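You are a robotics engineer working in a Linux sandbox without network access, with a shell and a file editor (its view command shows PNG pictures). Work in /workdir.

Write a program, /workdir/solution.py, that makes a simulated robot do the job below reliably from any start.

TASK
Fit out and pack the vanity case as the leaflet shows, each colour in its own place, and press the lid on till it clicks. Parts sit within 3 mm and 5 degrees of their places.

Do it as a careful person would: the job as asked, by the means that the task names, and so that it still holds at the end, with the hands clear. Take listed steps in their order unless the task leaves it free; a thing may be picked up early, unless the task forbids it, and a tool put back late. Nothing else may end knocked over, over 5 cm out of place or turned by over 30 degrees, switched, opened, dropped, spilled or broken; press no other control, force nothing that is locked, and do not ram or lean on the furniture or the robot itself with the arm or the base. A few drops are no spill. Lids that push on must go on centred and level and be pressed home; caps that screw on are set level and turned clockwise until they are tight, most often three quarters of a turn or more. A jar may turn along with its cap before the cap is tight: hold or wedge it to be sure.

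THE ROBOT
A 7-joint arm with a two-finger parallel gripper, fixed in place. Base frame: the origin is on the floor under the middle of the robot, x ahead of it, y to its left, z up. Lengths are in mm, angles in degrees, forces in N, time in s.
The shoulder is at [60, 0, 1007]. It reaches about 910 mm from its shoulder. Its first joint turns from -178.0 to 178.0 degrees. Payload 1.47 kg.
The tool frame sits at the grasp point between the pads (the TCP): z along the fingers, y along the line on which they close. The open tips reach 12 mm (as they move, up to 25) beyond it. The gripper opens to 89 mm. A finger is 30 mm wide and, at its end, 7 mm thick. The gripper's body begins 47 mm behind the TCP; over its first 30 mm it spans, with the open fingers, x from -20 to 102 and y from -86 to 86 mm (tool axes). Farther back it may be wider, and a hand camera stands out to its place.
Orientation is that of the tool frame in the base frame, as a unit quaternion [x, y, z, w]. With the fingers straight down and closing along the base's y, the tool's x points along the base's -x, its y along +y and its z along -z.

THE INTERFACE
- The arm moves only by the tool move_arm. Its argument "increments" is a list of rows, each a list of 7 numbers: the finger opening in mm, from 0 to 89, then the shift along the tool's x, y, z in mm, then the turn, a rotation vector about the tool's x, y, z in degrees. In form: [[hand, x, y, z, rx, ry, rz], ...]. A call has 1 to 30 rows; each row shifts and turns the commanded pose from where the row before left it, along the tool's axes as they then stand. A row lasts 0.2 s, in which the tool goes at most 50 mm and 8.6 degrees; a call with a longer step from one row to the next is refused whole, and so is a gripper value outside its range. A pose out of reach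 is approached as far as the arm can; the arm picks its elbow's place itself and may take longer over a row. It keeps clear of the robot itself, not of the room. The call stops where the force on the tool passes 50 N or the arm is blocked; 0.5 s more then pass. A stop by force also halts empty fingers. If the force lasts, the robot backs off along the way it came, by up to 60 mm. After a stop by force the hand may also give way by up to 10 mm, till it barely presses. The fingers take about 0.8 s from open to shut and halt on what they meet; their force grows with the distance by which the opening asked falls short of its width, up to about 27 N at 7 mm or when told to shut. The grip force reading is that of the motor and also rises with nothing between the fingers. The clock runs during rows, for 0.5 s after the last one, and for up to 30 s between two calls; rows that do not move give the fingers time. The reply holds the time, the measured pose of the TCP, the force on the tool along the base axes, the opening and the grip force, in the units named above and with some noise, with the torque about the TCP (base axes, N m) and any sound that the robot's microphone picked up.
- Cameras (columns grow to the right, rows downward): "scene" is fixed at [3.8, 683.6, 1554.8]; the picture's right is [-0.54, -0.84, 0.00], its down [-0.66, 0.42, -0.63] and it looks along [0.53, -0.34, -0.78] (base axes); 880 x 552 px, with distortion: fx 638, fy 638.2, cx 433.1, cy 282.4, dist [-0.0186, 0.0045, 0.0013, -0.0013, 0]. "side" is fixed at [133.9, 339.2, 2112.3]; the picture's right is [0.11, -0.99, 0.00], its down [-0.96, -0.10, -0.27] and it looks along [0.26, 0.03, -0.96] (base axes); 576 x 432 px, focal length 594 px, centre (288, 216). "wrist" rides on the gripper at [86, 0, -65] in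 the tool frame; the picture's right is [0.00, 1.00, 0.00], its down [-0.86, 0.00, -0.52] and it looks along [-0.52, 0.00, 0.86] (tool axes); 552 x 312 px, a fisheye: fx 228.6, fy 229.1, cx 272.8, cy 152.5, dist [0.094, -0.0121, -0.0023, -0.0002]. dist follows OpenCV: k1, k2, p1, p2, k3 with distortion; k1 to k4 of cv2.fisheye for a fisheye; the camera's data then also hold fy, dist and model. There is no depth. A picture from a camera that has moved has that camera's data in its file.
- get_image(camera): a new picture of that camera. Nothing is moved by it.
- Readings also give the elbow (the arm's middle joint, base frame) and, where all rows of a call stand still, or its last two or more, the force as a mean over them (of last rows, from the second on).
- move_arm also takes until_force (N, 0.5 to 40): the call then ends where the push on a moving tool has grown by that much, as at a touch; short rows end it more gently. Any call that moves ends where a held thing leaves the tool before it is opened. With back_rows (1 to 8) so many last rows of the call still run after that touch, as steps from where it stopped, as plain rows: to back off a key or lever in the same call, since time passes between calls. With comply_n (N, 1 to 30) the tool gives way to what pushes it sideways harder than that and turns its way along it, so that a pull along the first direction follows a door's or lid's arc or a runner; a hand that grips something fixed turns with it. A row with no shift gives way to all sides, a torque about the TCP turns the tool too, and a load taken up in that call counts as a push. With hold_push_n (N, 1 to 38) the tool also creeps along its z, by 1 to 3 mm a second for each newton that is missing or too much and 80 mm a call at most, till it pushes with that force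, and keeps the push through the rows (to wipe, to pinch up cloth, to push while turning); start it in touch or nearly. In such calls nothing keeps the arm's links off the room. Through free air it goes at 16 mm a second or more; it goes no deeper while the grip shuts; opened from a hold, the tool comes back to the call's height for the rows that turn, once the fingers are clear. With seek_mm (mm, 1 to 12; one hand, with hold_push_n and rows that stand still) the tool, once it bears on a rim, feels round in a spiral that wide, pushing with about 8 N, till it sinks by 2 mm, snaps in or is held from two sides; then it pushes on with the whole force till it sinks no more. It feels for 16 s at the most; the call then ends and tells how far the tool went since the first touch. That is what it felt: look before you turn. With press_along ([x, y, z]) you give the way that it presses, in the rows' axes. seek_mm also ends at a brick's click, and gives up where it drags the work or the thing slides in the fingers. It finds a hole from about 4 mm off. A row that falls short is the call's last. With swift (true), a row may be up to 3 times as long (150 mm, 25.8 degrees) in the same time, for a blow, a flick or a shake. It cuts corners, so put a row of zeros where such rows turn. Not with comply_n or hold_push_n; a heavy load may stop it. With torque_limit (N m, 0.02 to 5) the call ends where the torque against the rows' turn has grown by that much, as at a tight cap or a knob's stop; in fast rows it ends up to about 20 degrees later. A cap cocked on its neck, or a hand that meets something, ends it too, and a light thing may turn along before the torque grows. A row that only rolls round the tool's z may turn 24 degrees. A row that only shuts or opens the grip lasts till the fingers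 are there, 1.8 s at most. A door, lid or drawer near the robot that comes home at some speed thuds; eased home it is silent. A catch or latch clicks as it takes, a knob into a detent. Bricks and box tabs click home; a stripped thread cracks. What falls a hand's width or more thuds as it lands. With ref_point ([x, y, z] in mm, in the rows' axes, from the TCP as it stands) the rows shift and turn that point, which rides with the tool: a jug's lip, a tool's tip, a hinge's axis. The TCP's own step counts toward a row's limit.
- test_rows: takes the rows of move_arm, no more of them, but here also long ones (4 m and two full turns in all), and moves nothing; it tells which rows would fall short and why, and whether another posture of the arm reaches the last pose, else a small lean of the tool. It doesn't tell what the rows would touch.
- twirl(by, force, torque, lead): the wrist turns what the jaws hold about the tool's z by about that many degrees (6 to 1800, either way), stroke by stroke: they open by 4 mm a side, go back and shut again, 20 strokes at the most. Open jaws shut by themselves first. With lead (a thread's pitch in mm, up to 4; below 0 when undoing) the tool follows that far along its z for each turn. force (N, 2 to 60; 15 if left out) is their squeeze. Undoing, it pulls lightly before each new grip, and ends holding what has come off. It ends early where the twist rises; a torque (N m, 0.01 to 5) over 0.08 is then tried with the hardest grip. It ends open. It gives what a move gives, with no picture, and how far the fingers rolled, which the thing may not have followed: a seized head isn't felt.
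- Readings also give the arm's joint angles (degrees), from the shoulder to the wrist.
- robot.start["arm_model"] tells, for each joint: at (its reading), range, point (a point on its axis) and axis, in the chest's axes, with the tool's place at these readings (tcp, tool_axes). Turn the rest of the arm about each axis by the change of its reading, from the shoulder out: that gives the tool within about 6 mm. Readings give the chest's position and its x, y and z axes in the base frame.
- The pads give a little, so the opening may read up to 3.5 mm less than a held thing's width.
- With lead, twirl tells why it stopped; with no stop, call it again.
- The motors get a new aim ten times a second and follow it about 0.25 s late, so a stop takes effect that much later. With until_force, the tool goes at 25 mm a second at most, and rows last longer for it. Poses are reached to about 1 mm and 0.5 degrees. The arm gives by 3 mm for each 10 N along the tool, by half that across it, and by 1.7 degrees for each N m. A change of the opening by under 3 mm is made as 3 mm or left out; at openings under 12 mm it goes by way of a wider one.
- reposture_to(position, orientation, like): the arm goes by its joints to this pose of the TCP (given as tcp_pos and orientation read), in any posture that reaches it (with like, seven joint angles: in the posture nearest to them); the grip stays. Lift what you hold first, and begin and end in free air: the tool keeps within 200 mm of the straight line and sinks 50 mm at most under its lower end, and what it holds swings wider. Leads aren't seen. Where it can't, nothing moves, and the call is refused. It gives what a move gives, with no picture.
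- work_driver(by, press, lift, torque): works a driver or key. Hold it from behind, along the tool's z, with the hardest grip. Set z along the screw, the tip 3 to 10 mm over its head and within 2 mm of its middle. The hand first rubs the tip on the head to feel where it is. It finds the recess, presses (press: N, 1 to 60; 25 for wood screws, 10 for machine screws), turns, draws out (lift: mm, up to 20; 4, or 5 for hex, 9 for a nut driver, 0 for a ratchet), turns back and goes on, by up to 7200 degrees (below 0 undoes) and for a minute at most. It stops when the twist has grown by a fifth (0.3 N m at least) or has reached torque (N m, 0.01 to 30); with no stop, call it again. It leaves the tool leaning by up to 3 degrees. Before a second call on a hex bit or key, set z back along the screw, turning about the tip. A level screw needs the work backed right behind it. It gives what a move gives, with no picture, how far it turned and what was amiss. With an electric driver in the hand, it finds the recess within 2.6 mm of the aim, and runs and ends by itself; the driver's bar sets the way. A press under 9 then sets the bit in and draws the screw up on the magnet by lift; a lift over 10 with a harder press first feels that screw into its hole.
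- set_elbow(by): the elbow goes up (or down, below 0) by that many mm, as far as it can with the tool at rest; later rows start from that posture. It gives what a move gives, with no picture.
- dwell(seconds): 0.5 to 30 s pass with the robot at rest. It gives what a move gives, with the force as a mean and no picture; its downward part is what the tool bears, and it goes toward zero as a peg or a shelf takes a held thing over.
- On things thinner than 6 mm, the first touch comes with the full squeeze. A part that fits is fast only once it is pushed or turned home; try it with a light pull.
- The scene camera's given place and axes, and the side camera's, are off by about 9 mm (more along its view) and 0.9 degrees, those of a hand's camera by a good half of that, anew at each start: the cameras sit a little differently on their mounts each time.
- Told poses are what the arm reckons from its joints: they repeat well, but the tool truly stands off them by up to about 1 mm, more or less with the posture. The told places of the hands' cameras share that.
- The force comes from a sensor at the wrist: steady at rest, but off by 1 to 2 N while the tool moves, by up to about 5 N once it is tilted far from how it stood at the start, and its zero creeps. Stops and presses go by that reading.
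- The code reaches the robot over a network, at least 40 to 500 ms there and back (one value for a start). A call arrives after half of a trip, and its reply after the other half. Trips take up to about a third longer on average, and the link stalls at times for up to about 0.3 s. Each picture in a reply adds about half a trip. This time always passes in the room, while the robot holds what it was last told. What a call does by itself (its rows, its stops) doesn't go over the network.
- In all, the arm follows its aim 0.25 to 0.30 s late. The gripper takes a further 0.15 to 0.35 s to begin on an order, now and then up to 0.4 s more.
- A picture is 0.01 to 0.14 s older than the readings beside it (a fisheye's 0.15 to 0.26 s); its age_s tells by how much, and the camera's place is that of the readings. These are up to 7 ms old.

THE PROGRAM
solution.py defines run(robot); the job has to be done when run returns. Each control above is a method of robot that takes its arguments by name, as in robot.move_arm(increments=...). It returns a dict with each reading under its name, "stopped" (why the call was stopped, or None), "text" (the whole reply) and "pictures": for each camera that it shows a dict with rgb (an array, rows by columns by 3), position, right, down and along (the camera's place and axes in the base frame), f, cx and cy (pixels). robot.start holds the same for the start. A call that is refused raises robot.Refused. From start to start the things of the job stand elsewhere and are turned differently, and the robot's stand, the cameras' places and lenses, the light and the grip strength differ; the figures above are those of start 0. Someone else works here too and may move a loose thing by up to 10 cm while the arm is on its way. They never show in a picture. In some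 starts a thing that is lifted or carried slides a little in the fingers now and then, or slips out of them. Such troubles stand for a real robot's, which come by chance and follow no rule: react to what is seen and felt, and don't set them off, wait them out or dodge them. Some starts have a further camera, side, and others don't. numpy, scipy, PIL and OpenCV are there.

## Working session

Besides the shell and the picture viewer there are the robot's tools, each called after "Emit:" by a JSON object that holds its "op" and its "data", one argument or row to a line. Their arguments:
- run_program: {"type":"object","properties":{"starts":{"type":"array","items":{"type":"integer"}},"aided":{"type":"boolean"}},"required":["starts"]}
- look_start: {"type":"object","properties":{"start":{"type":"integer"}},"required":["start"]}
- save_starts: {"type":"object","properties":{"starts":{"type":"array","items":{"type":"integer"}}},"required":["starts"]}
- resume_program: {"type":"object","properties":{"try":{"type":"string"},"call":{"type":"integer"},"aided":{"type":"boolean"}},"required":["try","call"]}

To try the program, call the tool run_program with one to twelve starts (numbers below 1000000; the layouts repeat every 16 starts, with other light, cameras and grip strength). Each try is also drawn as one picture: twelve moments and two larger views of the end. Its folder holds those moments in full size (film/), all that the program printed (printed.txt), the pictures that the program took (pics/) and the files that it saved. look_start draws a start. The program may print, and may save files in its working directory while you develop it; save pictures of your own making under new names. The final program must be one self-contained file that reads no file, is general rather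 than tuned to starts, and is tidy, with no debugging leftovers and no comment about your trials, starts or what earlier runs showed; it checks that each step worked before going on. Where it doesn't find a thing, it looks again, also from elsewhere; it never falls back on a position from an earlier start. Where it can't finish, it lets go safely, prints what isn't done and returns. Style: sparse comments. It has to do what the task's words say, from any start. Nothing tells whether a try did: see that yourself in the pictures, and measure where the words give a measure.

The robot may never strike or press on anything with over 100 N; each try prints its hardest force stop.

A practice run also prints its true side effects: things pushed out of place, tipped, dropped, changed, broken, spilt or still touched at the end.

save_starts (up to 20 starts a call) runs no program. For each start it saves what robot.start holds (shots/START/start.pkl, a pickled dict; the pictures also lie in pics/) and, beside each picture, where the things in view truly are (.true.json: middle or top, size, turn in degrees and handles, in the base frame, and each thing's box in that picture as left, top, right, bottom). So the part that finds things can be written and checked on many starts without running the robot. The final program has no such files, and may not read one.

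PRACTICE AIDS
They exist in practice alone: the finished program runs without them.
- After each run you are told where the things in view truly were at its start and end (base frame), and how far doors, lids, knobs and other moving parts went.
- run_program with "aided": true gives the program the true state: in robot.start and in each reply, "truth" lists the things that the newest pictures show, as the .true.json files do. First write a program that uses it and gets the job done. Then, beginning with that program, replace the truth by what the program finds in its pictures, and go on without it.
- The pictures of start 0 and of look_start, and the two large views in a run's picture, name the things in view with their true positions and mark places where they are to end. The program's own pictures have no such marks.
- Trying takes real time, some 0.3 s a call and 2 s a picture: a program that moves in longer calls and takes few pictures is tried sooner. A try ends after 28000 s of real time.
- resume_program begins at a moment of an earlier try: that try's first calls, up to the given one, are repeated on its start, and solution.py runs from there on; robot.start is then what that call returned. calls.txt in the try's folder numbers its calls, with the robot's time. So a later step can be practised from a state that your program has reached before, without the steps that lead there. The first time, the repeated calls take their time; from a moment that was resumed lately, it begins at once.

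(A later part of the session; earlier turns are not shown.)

View /workdir/v/a.png

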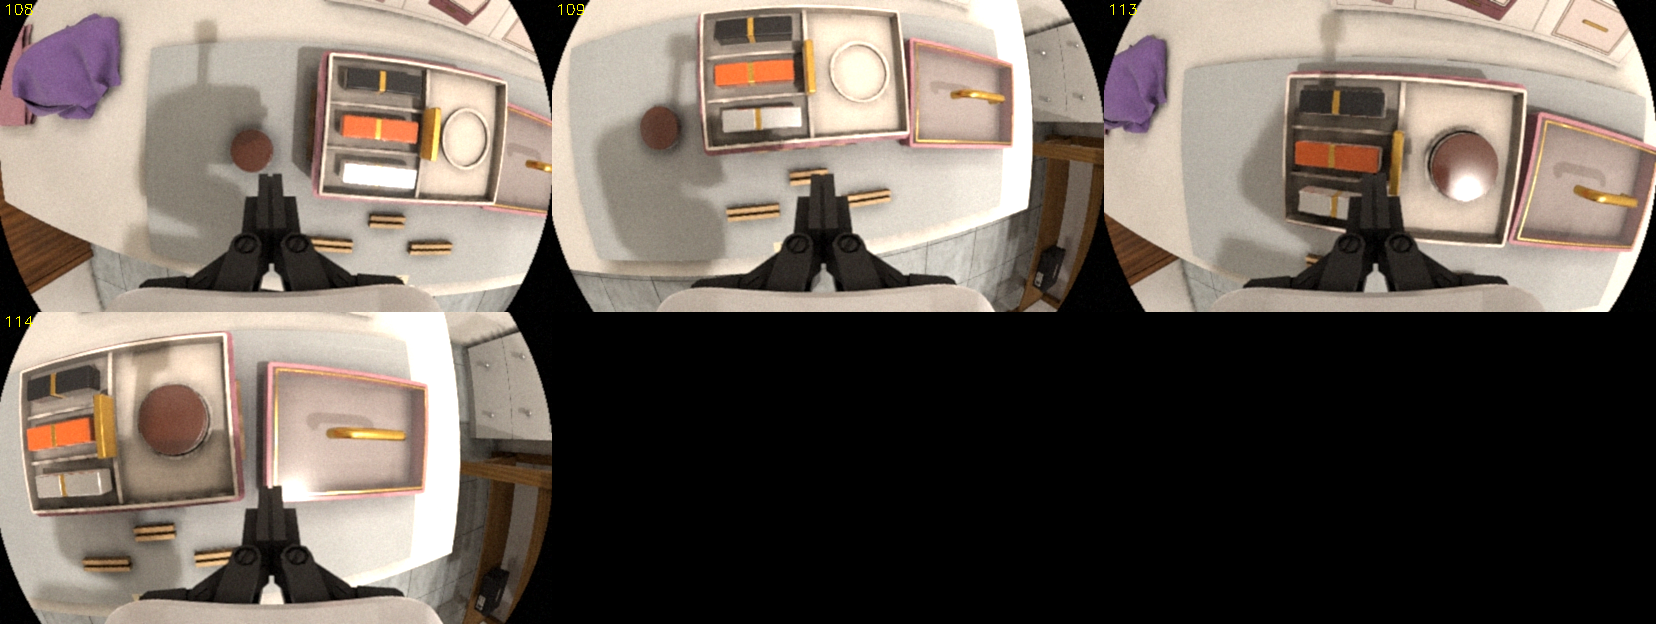

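```bash
cd /workdir; ls; cat build.sh test.sh; wc -l src/*.py; ls dev runs
```

```text
build.sh
crop.py
dev
leaf.py
mont.py
pics
runs
shots
solution.py
src
start0
t1.py
test.sh
v
#!/bin/bash
cd /workdir
if [ "$1" = final ]; then cat src/*.py | grep -v '#D$' > solution.py; else cat src/*.py dev/tail.py > solution.py; fi
python3 -c "import ast;ast.parse(open('/workdir/solution.py').read())" && wc -l solution.py
#!/bin/bash
./build.sh; echo "$2" >> solution.py; cat dev/hook_$1.py >> solution.py
   225 src/a_geom.py
   129 src/b1_models.py
   273 src/b2_view.py
   202 src/b3_search.py
   154 src/c_arm.py
   350 src/d_plan.py
   261 src/e_scene.py
   452 src/f_pack.py
  2046 total
dev:
aim.py
ba1.py
base.py
cam.py
collect.py
e1.py
e2.py
ed.py
hook_drop.py
hook_lid.py
hook_scoop.py
hull.py
lib.py
lidstate.py
mkresume.py
p1.py
p2.py
r1.py
r2.py
r3.py
r4.py
r5.py
r6.py
r7.py
r8.py
r9.py
show.py
sol.py
t1.py
t10.py
t11.py
t12.py
t13.py
t14.py
t15.py
t2.py
t20.py
t21.py
t22.py
t23.py
t24.py
t25.py
t26.py
t27.py
t28.py
t29.py
t3.py
t30.py
t4.py
t5.py
t6.py
t7.py
t8.py
t9.py
tail.py
tr.py
tune.py
x004.npy

runs:
002_start5
003_start0
004_start5
005_start5
006_start5
007_start5
008_start13
008_start4
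008_start5
008_start7
009_start16
009_start17
009_start19
009_start20
009_start21
009_start22
009_start23
009_start24
010_start0
011_start20
012_start20
013_start32
013_start37
013_start38
013_start41
014_start49
014_start50
014_start53
015_start48
015_start51
015_start52
015_start54
015_start55
015_start56
015_start57
015_start58
016_start64
016_start66
016_start70
017_start64
017_start66
017_start70
018_start66
018_start71
018_start72
018_start73
019_start71
020_start104
020_start111
021_start111
022_start111
023_start111
024_start111
025_start66
025_start71
025_start72
025_start73
```

```bash
cd /workdir; cat src/a_geom.py src/b1_models.py src/b2_view.py
```

```text
"""Fits out and packs the vanity case as its leaflet shows, then presses the lid home."""
import collections
import copy
import functools
import itertools

import cv2
import numpy as np
from scipy.spatial.transform import Rotation

X, Y, Z = np.eye(3)
inv = np.linalg.inv


class Trouble(Exception):
    """A step that did not work."""


class Cramped(Trouble):
    """A thing that the fingers cannot get at."""


# ---------------------------------------------------------------- geometry

def unit(v):
    return v / (np.linalg.norm(v, axis=-1, keepdims=True) + 1e-12)


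def rot(vector):
    return cv2.Rodrigues(np.radians(np.asarray(vector, float)))[0]


def rotvec(R):
    return Rotation.from_matrix(R[:3, :3]).as_rotvec(degrees=True)


def pose(p=(0, 0, 0), R=None):
    T = np.eye(4)
    T[:3, 3] = p
    if R is not None:
        T[:3, :3] = R
    return T


def apply(T, points):
    return np.asarray(points, float) @ T[:3, :3].T + T[:3, 3]


def shifted(T, by):
    return pose(T[:3, 3] + by, T[:3, :3])


def turned(T, by, about):
    """T turned by a rotation vector (degrees) about a point."""
    R = rot(by)
    return pose(about + R @ (T[:3, 3] - about), R @ T[:3, :3])


def wrap(angle):
    return (angle + 180) % 360 - 180


def bearing(v):
    return np.degrees(np.arctan2(v[1], v[0]))


def angle_between(a, b):
    return np.degrees(np.arccos(np.clip(unit(a) @ unit(b), -1, 1)))


def swing(a, b):
    """The least rotation vector that takes direction a to b."""
    axis = np.cross(a, b)
    if np.linalg.norm(axis) < 1e-9:
        axis = np.cross(a, X if abs(a[0]) < 0.9 else Y)
    return unit(axis) * angle_between(a, b)


def downward(heading, pitch=0.0, roll=0.0):
    """Tool axes with x toward heading; pitch points the fingers toward the camera's side."""
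    return rot(Z * heading) @ rot(X * 180) @ rot(Y * pitch) @ rot(X * roll)


def heading_of(R):
    """The heading that tool axes have once their lean is taken out."""
    return bearing((R[0, 0] - R[1, 1], R[1, 0] + R[0, 1]))


class Solid:
    """Painted boxes and cylinders (about their own z)."""
    FIELDS = ("middle", "axes", "half", "round", "paint", "edges")

    def __init__(self, *columns):
        self.middle, self.axes, self.half, self.round, self.paint, self.edges = map(np.asarray, columns)

    def __add__(self, other):
        return Solid(*(np.concatenate([getattr(self, f), getattr(other, f)]) for f in self.FIELDS))

    def __getitem__(self, which):
        return Solid(*(getattr(self, f)[which] for f in self.FIELDS))

    def __len__(self):
        return len(self.half)

    def at(self, T):
        return Solid(apply(T, self.middle), T[:3, :3] @ self.axes, self.half, self.round, self.paint, self.edges)

    def distances(self, points):
        """Signed distance from each point to each piece."""
        flat = self.axes.transpose(1, 0, 2).reshape(3, -1).astype(np.float32)
        offset = np.einsum("mi,mij->mj", self.middle, self.axes).astype(np.float32)
        q = np.abs((points.astype(np.float32) @ flat).reshape(len(points), -1, 3) - offset)
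        q[:, self.round, 0] = np.hypot(q[:, self.round, 0], q[:, self.round, 1])
        q[:, self.round, 1] = -1e3
        q -= self.half.astype(np.float32)
        inside = np.minimum(np.maximum(np.maximum(q[..., 0], q[..., 1]), q[..., 2]), 0)
        np.maximum(q, 0, out=q)
        return np.sqrt(np.einsum("nmi,nmi->nm", q, q)) + inside

    def near(self, points, margin):
        middle = (points.min(0) + points.max(0)) / 2
        return self[self.distances(middle[None])[0] < np.linalg.norm(points - middle, axis=1).max() + margin]

    def cast(self, eye, rays, shrink=0.0):
        """Depth, piece and surface normal where each ray first hits."""
        o = np.einsum("mi,mij->mj", eye - self.middle, self.axes)
        d = (rays @ self.axes.transpose(1, 0, 2).reshape(3, -1)).reshape(len(rays), -1, 3) + 1e-12
        half = np.maximum(self.half - shrink, 0.01)
        middle, spread = -o / d, np.abs(half / d)
        r = self.round
        a = d[:, r, 0] ** 2 + d[:, r, 1] ** 2
        b = (d[:, r, 0] * o[r, 0] + d[:, r, 1] * o[r, 1]) / a
        square = b * b - (o[r, 0] ** 2 + o[r, 1] ** 2 - half[r, 0] ** 2) / a
        middle[:, r, :2] = -b[..., None]
        spread[:, r, :2] = (np.sign(square) * np.sqrt(np.abs(square)))[..., None]
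        enter = middle - spread
        depth = enter.max(2)
        depth[(depth > (middle + spread).min(2)) | (depth < 0)] = 1e5
        piece, rows = depth.argmin(1), np.arange(len(rays))
        depth, face = depth[rows, piece], enter[rows, piece].argmax(1)
        hit = o[piece] + depth[:, None] * d[rows, piece]
        normal = np.where((r[piece] & (face < 2))[:, None], hit * [1, 1, 0], hit * np.eye(3)[face])
        return depth, piece, np.einsum("nij,nj->ni", self.axes[piece], unit(normal))

    def skin(self, spacing):
        """Points all over the pieces, with their normals, areas and pieces."""
        found = []
        for k, half in enumerate(self.half):
            ticks = [spread(-h, h, spacing) for h in half]
            for axis, sign in itertools.product(range(3), (-1, 1)):
                if axis == 2 or not self.round[k]:
                    P = np.array(list(itertools.product(*(t if i != axis else [sign * half[i]] for i, t in enumerate(ticks)))))
                    area = 4 * half.prod() / half[axis] / len(P)
                    P = P[np.hypot(P[:, 0], P[:, 1]) < half[0]] if self.round[k] else P
                    found.append((k, P, 0 * P + sign * np.eye(3)[axis], area))
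            if self.round[k]:
                out = circle(half[0], spacing)
                P = np.concatenate([out * half[0] + z * Z for z in ticks[2]])
                found.append((k, P, np.tile(out, (len(ticks[2]), 1)), 4 * np.pi * half[0] * half[2] / len(P)))
        return [np.concatenate(column) for column in zip(*(
            (self.middle[k] + P @ self.axes[k].T, N @ self.axes[k].T, np.full(len(P), area), np.full(len(P), k))
            for k, P, N, area in found))]

    def creases(self, spacing, eye=None, every=False):
        """Points on the pieces' edges, with their tangents, the normals on both sides and their pieces."""
        found = []
        for k, half in enumerate(self.half):
            lines = []
            if self.round[k]:
                out = circle(half[0], spacing)
                lines += [(out * half[0] + s * half[2] * Z, np.cross(Z, out), out, s * Z) for s in (-1, 1)]
                if eye is not None:
                    e = (eye - self.middle[k]) @ self.axes[k]
                    across = np.degrees(np.arccos(min(1.0, half[0] / np.hypot(e[0], e[1]))))
                    for side in (-1, 1):
                        n = rot(Z * (bearing(e) + side * across))[:, 0]
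                        lines.append((n * half[0] + spread(-half[2], half[2], spacing)[:, None] * Z, Z, n, n))
            else:
                for axis, s, t in itertools.product(range(3), (-1, 1), (-1, 1)):
                    along, a, b = np.roll(np.eye(3), -axis, axis=0)
                    lines.append(((s * a + t * b) * half + spread(-half[axis], half[axis], spacing)[:, None] * along,
                                  along, s * a, t * b))
            for P, *vectors in lines:
                if every or self.edges[k] in ("all", "outline") or (self.edges[k] == "top" and P[:, 2].min() > half[2] - 1e-6):
                    found.append([self.middle[k] + P @ self.axes[k].T, *((0 * P + v) @ self.axes[k].T for v in vectors),
                                  np.full(len(P), k)])
        return [np.concatenate(column) for column in zip(*found)]


def spread(low, high, spacing):
    count = max(1, int(round((high - low) / spacing)))
    return low + (np.arange(count) + 0.5) * (high - low) / count


def circle(radius, spacing):
    a = spread(0, 2 * np.pi, min(spacing / radius, 0.6))
    return np.column_stack([np.cos(a), np.sin(a), 0 * a])


def box(x, y, z, paint="dark", edges="all"):
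    """A number stands for the span from minus to plus that number."""
    spans = np.array([(-s, s) if np.isscalar(s) else sorted(s) for s in (x, y, z)], float)
    return Solid([spans.mean(1)], [np.eye(3)], [np.diff(spans)[:, 0] / 2], [False], [paint], [edges])


def drum(radius, z, paint="dark", edges="all"):
    piece = box(radius, radius, z, paint, edges)
    piece.round[:] = True
    return piece


def along(piece, a, b):
    """A piece made by piece(length) on the z axis, laid from point a to point b."""
    a, b = np.array(a, float), np.array(b, float)
    return piece(np.linalg.norm(b - a)).at(pose(a, rot(swing(Z, b - a))))


def union(pieces):
    pieces = list(pieces)
    return sum(pieces[1:], pieces[0])


def frame(x, y, wall, z, paint, edges="top"):
    return union(piece for s in (-1, 1) for piece in (
        box(x, (s * y, s * (y - wall)), z, paint, edges), box((s * x, s * (x - wall)), y, z, paint, edges)))


# ---------------------------------------------------------------- the things
# Each has its origin in the middle of its underside. The case's x runs along it, its y to the back.

WORK_HEIGHTS = (700, 820)
BOARD_HEIGHT, RIM = 18.0, 70.0
HOLDERS = {"long": (0, -120, 25), "left": (-78, -160, 35), "right": (78, -160, 35)}
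# Log brightness, red against green, and yellow against blue, all against the grey board.
TONES = {paint: np.float32(values) for paint, values in {
    "board": (0, 0, 0), "table": (0.25, 0.04, 0.04), "wood": (-0.45, 0.27, 0.4), "paper": (0.3, 0.06, 0.06),
    "pink": (0, 0.52, 0.11), "cream": (0.25, 0.08, 0.09), "gold": (0, 0.3, 0.8), "glass": (0.09, 0.1, 0.06),
    "red": (-0.55, 0.9, 0.4), "purple": (-0.6, 0.4, -0.38), "teal": (-0.5, -0.58, -0.24), "green": (-0.1, -0.35, 0.3),
    "blue": (-0.25, -0.35, -0.52), "yellow": (0.1, 0.21, 0.97), "label": (0.2, 0.05, 0.09), "black": (-0.95, 0.02, 0.01),
    "orange": (-0.05, 0.8, 0.87), "silver": (0.35, 0.02, 0.02), "brown": (-0.4, 0.38, 0.28), "dark": (-1.4, 0, 0)}.items()}
LYING = {"bottle": 102.5, "pot": 90.0, "divider": 90.0}
PALE = ("cream", "glass", "label", "silver")


def fingertip(opening):
    return np.sqrt(55 ** 2 - (opening / 2 - 9) ** 2) - 29.9


def hand_solid(opening, whole=True):
    pad, tip = opening / 2, fingertip(opening)
    pieces = []
    for s in (-1, 1):
        pivot = (0, s * (pad + 12.5), tip - 47)
        knuckle = (0, s * (pad + 49 - opening / 8), tip - 68 - opening / 6.5)
        pieces += [box(15, (s * pad, s * (pad + 7)), (tip - 41, tip)),
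                   box(8, (s * pad, s * (pad + 13.5)), (tip - 41, tip - 5)),
                   box(15, (s * (pad + 4), s * (pad + 19)), (tip - 54, tip - 41)),
                   along(lambda n: box(8, 8, (0, n + 4)), pivot, knuckle),
                   along(lambda n: box(15, 6, (0, n)), pivot, (0, s * 20, -73))]
        if whole:
            pieces.append(along(lambda n: box(8, 8, (0, n)), knuckle, (0, s * 40, -88)))
    pieces.append(box(26, 53, (-90, -47)))
    if whole:
        pieces += [box(37, 53, (-160, -90)), drum(50, (-280, -160)), box((-58, -30), 18, (-123, -87)),
                   box((78, 111), 16, (-101, -62)), along(lambda n: box(6, 6, (0, n)), (37, 0, -125), (90, 0, -88))]
    return union(pieces)


def case_solid():
    pieces = [frame(110, 75, 5, (0, 70), "pink"), box(110, 75, (0, 5), "pink", "")]
    for s, t in itertools.product((-1, 1), repeat=2):
        pieces += [box((s * 105, s * 97), (t * 70, t * 62), (5, 62), "pink", ""),
                   box((s * 105, s * 99), (t * 2, t * 5), (5, 44), "pink", "")]
        pieces += [box((t * 35 + r * 2, t * 35 + r * 5), (s * 70, s * 64), (5, 44), "pink", "") for r in (-1, 1)]
    return union(pieces)


def bench_solid():
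    """The table, the work board with its stops and holders, and the leaflet, about the case."""
    leaflet = box((-255, 185), 3, (0, 305), "paper").at(pose((0, 185, -BOARD_HEIGHT), rot(X * -28)))
    return union([box((-900, 490), (-262, 450), (-60, -BOARD_HEIGHT), "table"),
                  box(365, (-230, 110), (-BOARD_HEIGHT, 0), "board"), leaflet,
                  *(box(66, (s * 76, s * 84), (0, 10), "wood") + box((s * 111, s * 119), 45, (0, 10), "wood") for s in (-1, 1)),
                  *(box((x - half, x + half), (y + s * 2, y + s * 8), (0, 10), "wood")
                    for x, y, half in HOLDERS.values() for s in (-1, 1))])


def bottle_solid(paint):
    return union([drum(13.6, (1, 12), paint, "outline"), drum(14.8, (12, 20.5), paint, "outline"),
                  drum(10, (20.5, 27), paint, ""), drum(7.5, (27, 53.5), "gold")])


def pot_solid(paint):
    return union([drum(18.8, (0.6, 6.5), paint, "outline"), drum(19.4, (6.5, 27), "label"), drum(19.5, (27, 47.4), paint)])


def lipstick_solid(paint):
    return union(box(x, 9.6, (0.6, 19.4), p) for x, p in (((-36.3, -5.8), paint), ((-5.8, -0.3), "gold"), ((-0.3, 36.3), paint)))


def compact_solid():
    return union([drum(27.2, (0, 16.5), "brown"), drum(8, (10, 16.7), "gold", "top")])


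def tray_solid():
    ring = [box(1.5, 8.3, (4, 10), "cream", "top").at(pose(55.5 * X + 31 * out, rot(Z * bearing(out)))) for out in circle(31, 16)]
    return union([frame(104, 69, 3, (0, 18.3), "cream"), box(103, 68, (0, 4), "cream", ""),
                  box(2, 67, (4, 12), "cream", "top"), box(3.5, 24.5, (12, 34.5), "gold", "outline"), *ring,
                  *(box((-102, -1), (s * 20.5, s * 23.5), (4, 10), "cream", "top") for s in (-1, 1))])


def lid_solid():
    tube = [((-29, 0, 62), (29, 0, 62))]
    for s in (-1, 1):
        tube += [((s * 27, 0, 62), (s * 38.7, 0, 54)), ((s * 38.7, 0, 56), (s * 38.7, 0, 30))]
    return union([frame(109.8, 74.8, 5.5, (0.5, 30.4), "pink", "all"), frame(104.3, 69.3, 4.5, (27, 30.8), "gold"),
                  box(104, 69, (27, 30), "glass", ""), *(along(lambda n: drum(5.7, (0, n), "gold", "outline"), a, b) for a, b in tube)])


class Thing:
    def __init__(self, name, kind, solid, keys, place):
        self.name, self.kind, self.solid, self.keys, self.place = name, kind, solid, keys, place
        self.corners = solid.creases(5, every=True)[0]
        self.middle = (self.corners.min(0) + self.corners.max(0)) / 2
        self.size = self.corners.max(0) - self.corners.min(0)
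        self.round = kind in ("bottle", "pot", "compact")
        self.snug = kind in ("divider", "tray", "compact", "lid")
        self.T = None
        self.done, self.lost = False, True

    def centre(self, T=None):
        return apply(self.T if T is None else T, self.middle)

    def tilt(self):
        return angle_between(self.T[:3, 2], Z)

    def fallen(self):
        return self.kind in LYING and self.tilt() > 40


def leaflet_steps():
    """The parts in the leaflet's order, each with its place in the case."""
    yield Thing("long divider", "divider", box(104.5, 1.5, (0, 40), "cream"), ["cream"], pose((0, 0, 5)))
    for side, x in (("left", -35), ("right", 35)):
        yield Thing(f"{side} short divider", "divider", box(69.5, 1.5, (0, 40), "cream"), ["cream"], pose((x, 0, 5), rot(Z * 90)))
< truncated lines 346-350 >
...", "tray", tray_solid(), ["gold"], pose((0, 0, 62)))
    for paint, keys, y in (("silver", ["gold", "silver"], -44.7), ("orange", ["orange"], 0), ("black", ["gold", "black"], 44.7)):
        yield Thing(f"{paint} lipstick", "lipstick", lipstick_solid(paint), keys, pose((-51.5, y, 66)))
    yield Thing("compact", "compact", compact_solid(), ["gold", "brown"], pose((55.3, 0, 66)))
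    yield Thing("lid", "lid", lid_solid(), ["gold"], pose((0, 0, 70)))


# ---------------------------------------------------------------- seeing

MIX = np.float32([[0.35, 0.45, 0.2], [1.2, -1.2, 0], [0.5, 0.5, -1]]).T


def tone(rgb):
    """Log brightness and two log colour ratios, so that light and shade only shift the first."""
    return np.log(np.asarray(rgb, np.float32) + 6) @ MIX


def sample(image, uv, nearest=False):
    flat = uv.reshape(-1, 2).astype(np.float32)
    padded = np.concatenate([flat, np.zeros((-len(flat) % 256, 2), np.float32)]).reshape(-1, 256, 2)
    if not len(flat):
        return np.zeros(uv.shape[:-1] + image.shape[2:], image.dtype)
    values = cv2.remap(image, padded, None, cv2.INTER_NEAREST if nearest else cv2.INTER_LINEAR)
    return values.reshape(-1, *image.shape[2:])[:len(flat)].reshape(uv.shape[:-1] + image.shape[2:])


class View:
    def __init__(self, picture, tool=None, opening=None):
        u, _, vt = np.linalg.svd(np.column_stack([picture["right"], picture["down"], picture["along"]]))
        self.T = self.told = pose(picture["position"], u @ vt)
        self.focal = np.float32([picture["f"], picture.get("fy", picture["f"])])
        self.centre = np.float32([picture["cx"], picture["cy"]])
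        self.fisheye = picture.get("model") == "fisheye"
        self.k = [float(k) for k in picture["dist"]] if self.fisheye else None
        self.rgb = cv2.GaussianBlur(np.float32(picture["rgb"])[..., :3], (0, 0), 0.6)
        self.tool, self.opening = tool, opening
        self.maps = {}
        self.mount(np.zeros(6))
        self.balance()

    def balance(self, cast=None):
        """Takes the camera's colour cast (if not given, the picture's own) and its brightness out of the tones."""
        tones = tone(self.rgb)
        values = tones[::3, ::3][self.open()[::3, ::3] > 0]
        self.cast = np.median(values[:, 1:], axis=0) if cast is None else cast
        grey = values[np.linalg.norm(values[:, 1:] - self.cast, axis=1) < 0.12]
        self.tones = tones - np.float32([np.median((grey if len(grey) > 300 else values)[:, 0]), *self.cast])
        self.maps = {"open": self.open()}

    def mount(self, error):
        self.T = self.told @ pose(error[:3], rot(error[3:]))
        self.eye = self.T[:3, 3]
        self.maps.pop("open", None)

    def move(self, motion):
        self.T = motion @ self.T
        self.eye = self.T[:3, 3]

    def bend(self, t):
        k, s = self.k, t * t
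        return 1 + s * (k[0] + s * (k[1] + s * (k[2] + s * k[3])))

    def project(self, points):
        q = (points - self.eye.astype(points.dtype)) @ self.T[:3, :3].astype(points.dtype)
        if self.fisheye:
            r = np.hypot(q[..., 0], q[..., 1]) + 1e-6
            t = np.minimum(np.arctan2(r, q[..., 2]), 1.6)
            scale = t * self.bend(t) / r
        else:
            scale = 1 / np.maximum(q[..., 2], 1)
        return q[..., :2] * scale[..., None] * self.focal + self.centre

    def rays(self, uv):
        m = (np.asarray(uv, float) - self.centre) / self.focal
        d = np.linalg.norm(m, axis=-1, keepdims=True) + 1e-9
        t = np.arctan(d)
        for _ in range(8 * self.fisheye):
            t = d / self.bend(t)
        return np.concatenate([m * np.sin(t) / d, np.cos(t)], -1) @ self.T[:3, :3].T

    def on_level(self, uv, z):
        rays = self.rays(uv)
        return self.eye + rays * ((z - self.eye[2]) / np.minimum(rays[..., 2], -0.05))[..., None]

    def open(self):
        """1 where the picture shows the room, not the fingers or the lens's border."""
        if "open" not in self.maps:
            mask = np.zeros(self.rgb.shape[:2], np.uint8)
            mask[3:-3, 3:-3] = 1
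            if self.fisheye:
                rows, columns = np.indices(mask.shape)
                mask[np.hypot(columns - self.centre[0], rows - self.centre[1]) > 1.13 * self.focal[0]] = 0
            if self.tool is not None:
                hand = hand_solid(self.opening, whole=False).at(self.tool)
                hand.half = hand.half + 1.2
                for k in range(len(hand)):
                    uv = self.project(hand[[k]].creases(12, every=True)[0])
                    corners = apply(pose(hand.middle[k], hand.axes[k]), hand.half[k] * list(itertools.product((-1, 1), repeat=3)))
                    cv2.fillConvexPoly(mask, cv2.convexHull(np.int32(np.vstack([uv, self.project(corners)]))), 0)
            self.maps["open"] = cv2.erode(mask, np.ones((3, 3), np.uint8))
        return self.maps["open"]

    def likeness(self, paint):
        """0 to 1 for each pixel: how well it matches a paint in some light."""
        if paint not in self.maps:
            light, colour = TONES[paint][0], TONES[paint][1:]
            strength = np.linalg.norm(colour)
            share = np.clip(self.tones[..., 1:] @ colour / strength ** 2, 0.65, 1.5)
            off = ((self.tones[..., 1:] - share[..., None] * colour) ** 2).sum(2) / (0.05 + 0.09 * strength) ** 2
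            low, high = (-0.75 if paint == "silver" else -0.45, 2) if paint in PALE else (-2, 0.3) if paint == "black" else (-0.95, 0.7)
            level = self.tones[..., 0] - light
            like = np.exp(-0.5 * (off + ((level - np.clip(level, low, high)) / 0.15) ** 2))
            if paint == "gold":
                bump = self.standing_out(2, 9)
                like = np.maximum(like, np.clip((bump - 0.08) / 0.2, 0, 0.8) * (self.standing_out(1, 9) < 0.6 * bump) * (level > -0.8))
            self.maps[paint] = np.float32(like)
        return self.maps[paint]

    def standing_out(self, channel, width):
        """How far a tone rises above its surroundings in patches under that many pixels wide."""
        return cv2.morphologyEx(cv2.GaussianBlur(self.tones[..., channel], (0, 0), 0.7), cv2.MORPH_TOPHAT, np.ones((width, width)))

    def grain(self):
        """Edge strength times the cosine and sine of twice the edge's angle."""
        if "grain" not in self.maps:
            gx, gy = (cv2.Sobel(self.tones, cv2.CV_32F, k, 1 - k) / 8 for k in (1, 0))
            xx, yy, xy = (gx * gx).sum(2), (gy * gy).sum(2), (gx * gy).sum(2)
            field = np.dstack([xx - yy, 2 * xy]) / (xx + yy + 0.003)[..., None]
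            self.maps["grain"] = cv2.GaussianBlur(field, (0, 0), 0.9)
        return self.maps["grain"]

    def shows(self, point):
        return bool(sample(self.open(), self.project(point[None]), nearest=True)[0])


class Edges:
    """The edges of a thing that one view should show, and the contrast expected across each."""

    def __init__(self, view, thing, T, world):
        self.view = view
        solid = thing.solid.at(T)
        distance = np.linalg.norm(thing.centre(T) - view.eye)
        spacing = max(2.5 * distance / view.focal[0], thing.size.max() / 45)
        P, tangent, _, _, pieces = solid.creases(spacing, view.eye)
        uv = view.project(P)
        keep = sample(view.open(), uv, nearest=True) > 0
        P, tangent, uv, smooth = P[keep], tangent[keep], uv[keep], solid.edges[pieces[keep]] == "outline"
        self.points = self.tangents = self.contrast = np.zeros((0, 3))
        if not keep.any():
            return
        scene = solid + self.in_sight(world, thing.centre(T), np.linalg.norm(thing.size) / 2)
        depth = np.linalg.norm(P - view.eye, axis=1)
        run = view.project(P + tangent) - uv
        keep = (scene.cast(view.eye, unit(P - view.eye), 0.15)[0] > depth - 0.5) \
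            & (np.linalg.norm(run, axis=1) * depth > 0.3 * view.focal[0])
        P, tangent, uv, depth, smooth = P[keep], tangent[keep], uv[keep], depth[keep], smooth[keep]
        across = unit(run[keep][:, ::-1] * [-1, 1])
        if not keep.any():
            return
        sides = []
        for s in (-1, 1):
            far, piece, normal = scene.cast(view.eye, view.rays(uv + s * 0.9 * across))
            look = np.array([TONES[p] for p in scene.paint[piece]])
            look[:, 0] += 0.5 * (normal[:, 2] - 1) - 0.25 * (far > depth + 4)
            look[far > 1e4] = TONES["board"]
            sides.append((look, piece < len(solid), far < depth - 8, scene.paint[piece]))
        contrast = sides[1][0] - sides[0][0]
        keep = (np.linalg.norm(contrast, axis=1) > 0.12) & (sides[0][1] | sides[1][1]) & ~sides[0][2] & ~sides[1][2]
        keep &= ~(smooth & (sides[0][3] == sides[1][3]))
        self.points, self.tangents, self.contrast = apply(inv(T), P[keep]), tangent[keep] @ T[:3, :3], contrast[keep]

    def in_sight(self, world, centre, radius):
        ray = unit(centre - self.view.eye)
        line = self.view.eye + np.arange(20, np.linalg.norm(centre - self.view.eye) + 150, 15)[:, None] * ray
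        return world[world.distances(line).min(0) < radius + 10]

    def match(self, T, reach):
        """Finds each edge in the picture, about reach pixels from where T puts it."""
        P = apply(T, self.points)
        uv = self.view.project(P)
        run = unit(self.view.project(P + self.tangents @ T[:3, :3].T) - uv)
        self.across = run[:, ::-1] * [-1, 1]
        ticks = np.arange(-int(4 * reach) - 5, int(4 * reach) + 6) / 2
        line = uv[:, None] + ticks[:, None] * self.across[:, None]
        profile = sum(sample(self.view.rgb, line + s * run[:, None]) for s in (-1, 0, 1)) / 3
        level = profile[:, np.abs(ticks) <= reach + 1].mean(1, keepdims=True) + 10
        step, ticks = (profile[:, 4:] - profile[:, :-4]) / level @ MIX, ticks[2:-2]
        colour = np.linalg.norm(self.contrast[:, 1:], axis=1, keepdims=True)
        trust = colour ** 2 / (colour ** 2 + 0.06)
        light = np.where(np.abs(self.contrast[:, :1]) > 0.2, step[..., 0] * np.sign(self.contrast[:, :1]), np.abs(step[..., 0]))
        response = trust * np.einsum("nsk,nk->ns", step[..., 1:], unit(self.contrast[:, 1:])) + (1 - 0.75 * trust) * light
        response *= sample(self.view.open(), line[:, 2:-2], nearest=True)
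        a, b, c = response[:, :-2], response[:, 1:-1], response[:, 2:]
        strength = np.where((b > a) & (b >= c) & (b > 0), b * b / (b * b + 0.006), 0)
        offset = ticks[1:-1] + 0.25 * np.clip((a - c) / np.minimum(a - 2 * b + c, -1e-6), -1, 1)
        best = np.arange(len(P)), (strength * np.abs(b) ** 0.5 * np.exp(-0.5 * (offset / reach) ** 2)).argmax(1)
        self.found, self.strength = uv + offset[best][:, None] * self.across, strength[best]
        self.support = (strength * np.exp(-0.5 * (offset / 0.8) ** 2)).max(1)

    def linearise(self, T, scale):
        """Weighted misfits in pixels, their gradients by the points' places, and those places."""
        P = apply(T, self.points)
        misfit = ((self.view.project(P + 0.1 * np.eye(4, 3)[:, None]) - self.found) * self.across).sum(2)
        weight = np.sqrt(self.strength) / (1 + (misfit[3] / scale) ** 2)
        return misfit[3] * weight, (misfit[:3] - misfit[3]).T / 0.1 * weight[:, None], P


FREE = (50, 50, 50, 30, 30, 30)
LEVEL = (50, 50, 0.4, 0.1, 0.1, 30)
PIXEL_NOISE = 1.5


class Fit:
    """A thing's pose from its edges. give holds how far it may shift (mm) and turn (degrees) along axes."""

    def __init__(self, thing, T, views, world, give=FREE, axes=np.eye(3), about=None, reaches=(4, 2.5, 1.5, 1, 1)):
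        self.T, self.quality, self.count, start = T, 0.0, 0, T
        hinge = apply(inv(T), thing.centre(T) if about is None else about)
        stiffness = np.kron(np.eye(2), axes.T) / np.array(give)[:, None]
        listed = None
        for reach in reaches:
            if listed is None or mismatch(thing, self.T, listed, whole=True) > 1.2:
                listed = self.T
                self.edges = [e for e in (Edges(view, thing, self.T, world) for view in views) if len(e.points) > 3]
            if not self.edges:
                return
            for edges in self.edges:
                edges.match(self.T, reach)
            for _ in range(3):
                pivot = apply(self.T, hinge)
                drift = np.concatenate([pivot - apply(start, hinge), rotvec(self.T @ inv(start))])
                rows, misfits = [stiffness], [stiffness @ drift]
                for edges in self.edges:
                    misfit, gradient, P = edges.linearise(self.T, reach)
                    rows.append(np.hstack([gradient, np.radians(np.cross(P - pivot, gradient))]) / PIXEL_NOISE)
                    misfits.append(misfit / PIXEL_NOISE)
                J = np.vstack(rows)
                step = -np.linalg.solve(J.T @ J, J.T @ np.concatenate(misfits))
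                self.T = shifted(turned(self.T, step[3:], pivot), step[:3])
        for edges in self.edges:
            edges.match(self.T, 1)
        support = np.concatenate([edges.support for edges in self.edges])
        self.count = len(support)
        self.quality = support.sum() / (self.count + 5)
        self.doubt = np.sqrt(np.diag(np.linalg.inv(J.T @ J)))


def mismatch(thing, A, B, whole=False):
    """The farthest that a point of the thing lies apart in two poses, leaving out a round thing's spin."""
    turn = angle_between(A[:3, 2], B[:3, 2]) if thing.round and not whole else np.linalg.norm(rotvec(A @ inv(B)))
    return np.linalg.norm(thing.centre(A) - thing.centre(B)) + np.radians(turn) * thing.size.max() / 2


def calibrate(case, views, world, error, reaches):
    """Finds the hand camera's mounting error together with the case's pose."""
    stiffness = np.diag(1 / np.array([8, 8, 8, 0.8, 0.8, 0.8, 100, 100, 100, 30]))
    for reach in reaches:
        for view in views:
            view.mount(error)
        found = [e for e in (Edges(view, case, case.T, world) for view in views) if len(e.points) > 3]
        for edges in found:
            edges.match(case.T, reach)
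        for _ in range(4):
            rows, misfits = [stiffness], [stiffness @ np.append(error, np.zeros(4))]
            for edges in found:
                view = edges.view
                view.mount(error)
                misfit, gradient, P = edges.linearise(case.T, reach)
                rows.append(np.hstack([-gradient @ view.told[:3, :3], -np.radians(np.cross(P - view.eye, gradient)) @ view.T[:3, :3],
                                       gradient, np.radians(np.cross(P - case.T[:3, 3], gradient))[:, 2:]]) / PIXEL_NOISE)
                misfits.append(misfit / PIXEL_NOISE)
            J = np.vstack(rows)
            step = -np.linalg.solve(J.T @ J, J.T @ np.concatenate(misfits))
            error = error + step[:6]
            case.T = shifted(turned(case.T, step[9] * Z, case.T[:3, 3]), step[6:9])
    for view in views:
        view.mount(error)
    return error, np.concatenate([edges.support for edges in found] + [[0]]).mean()
```

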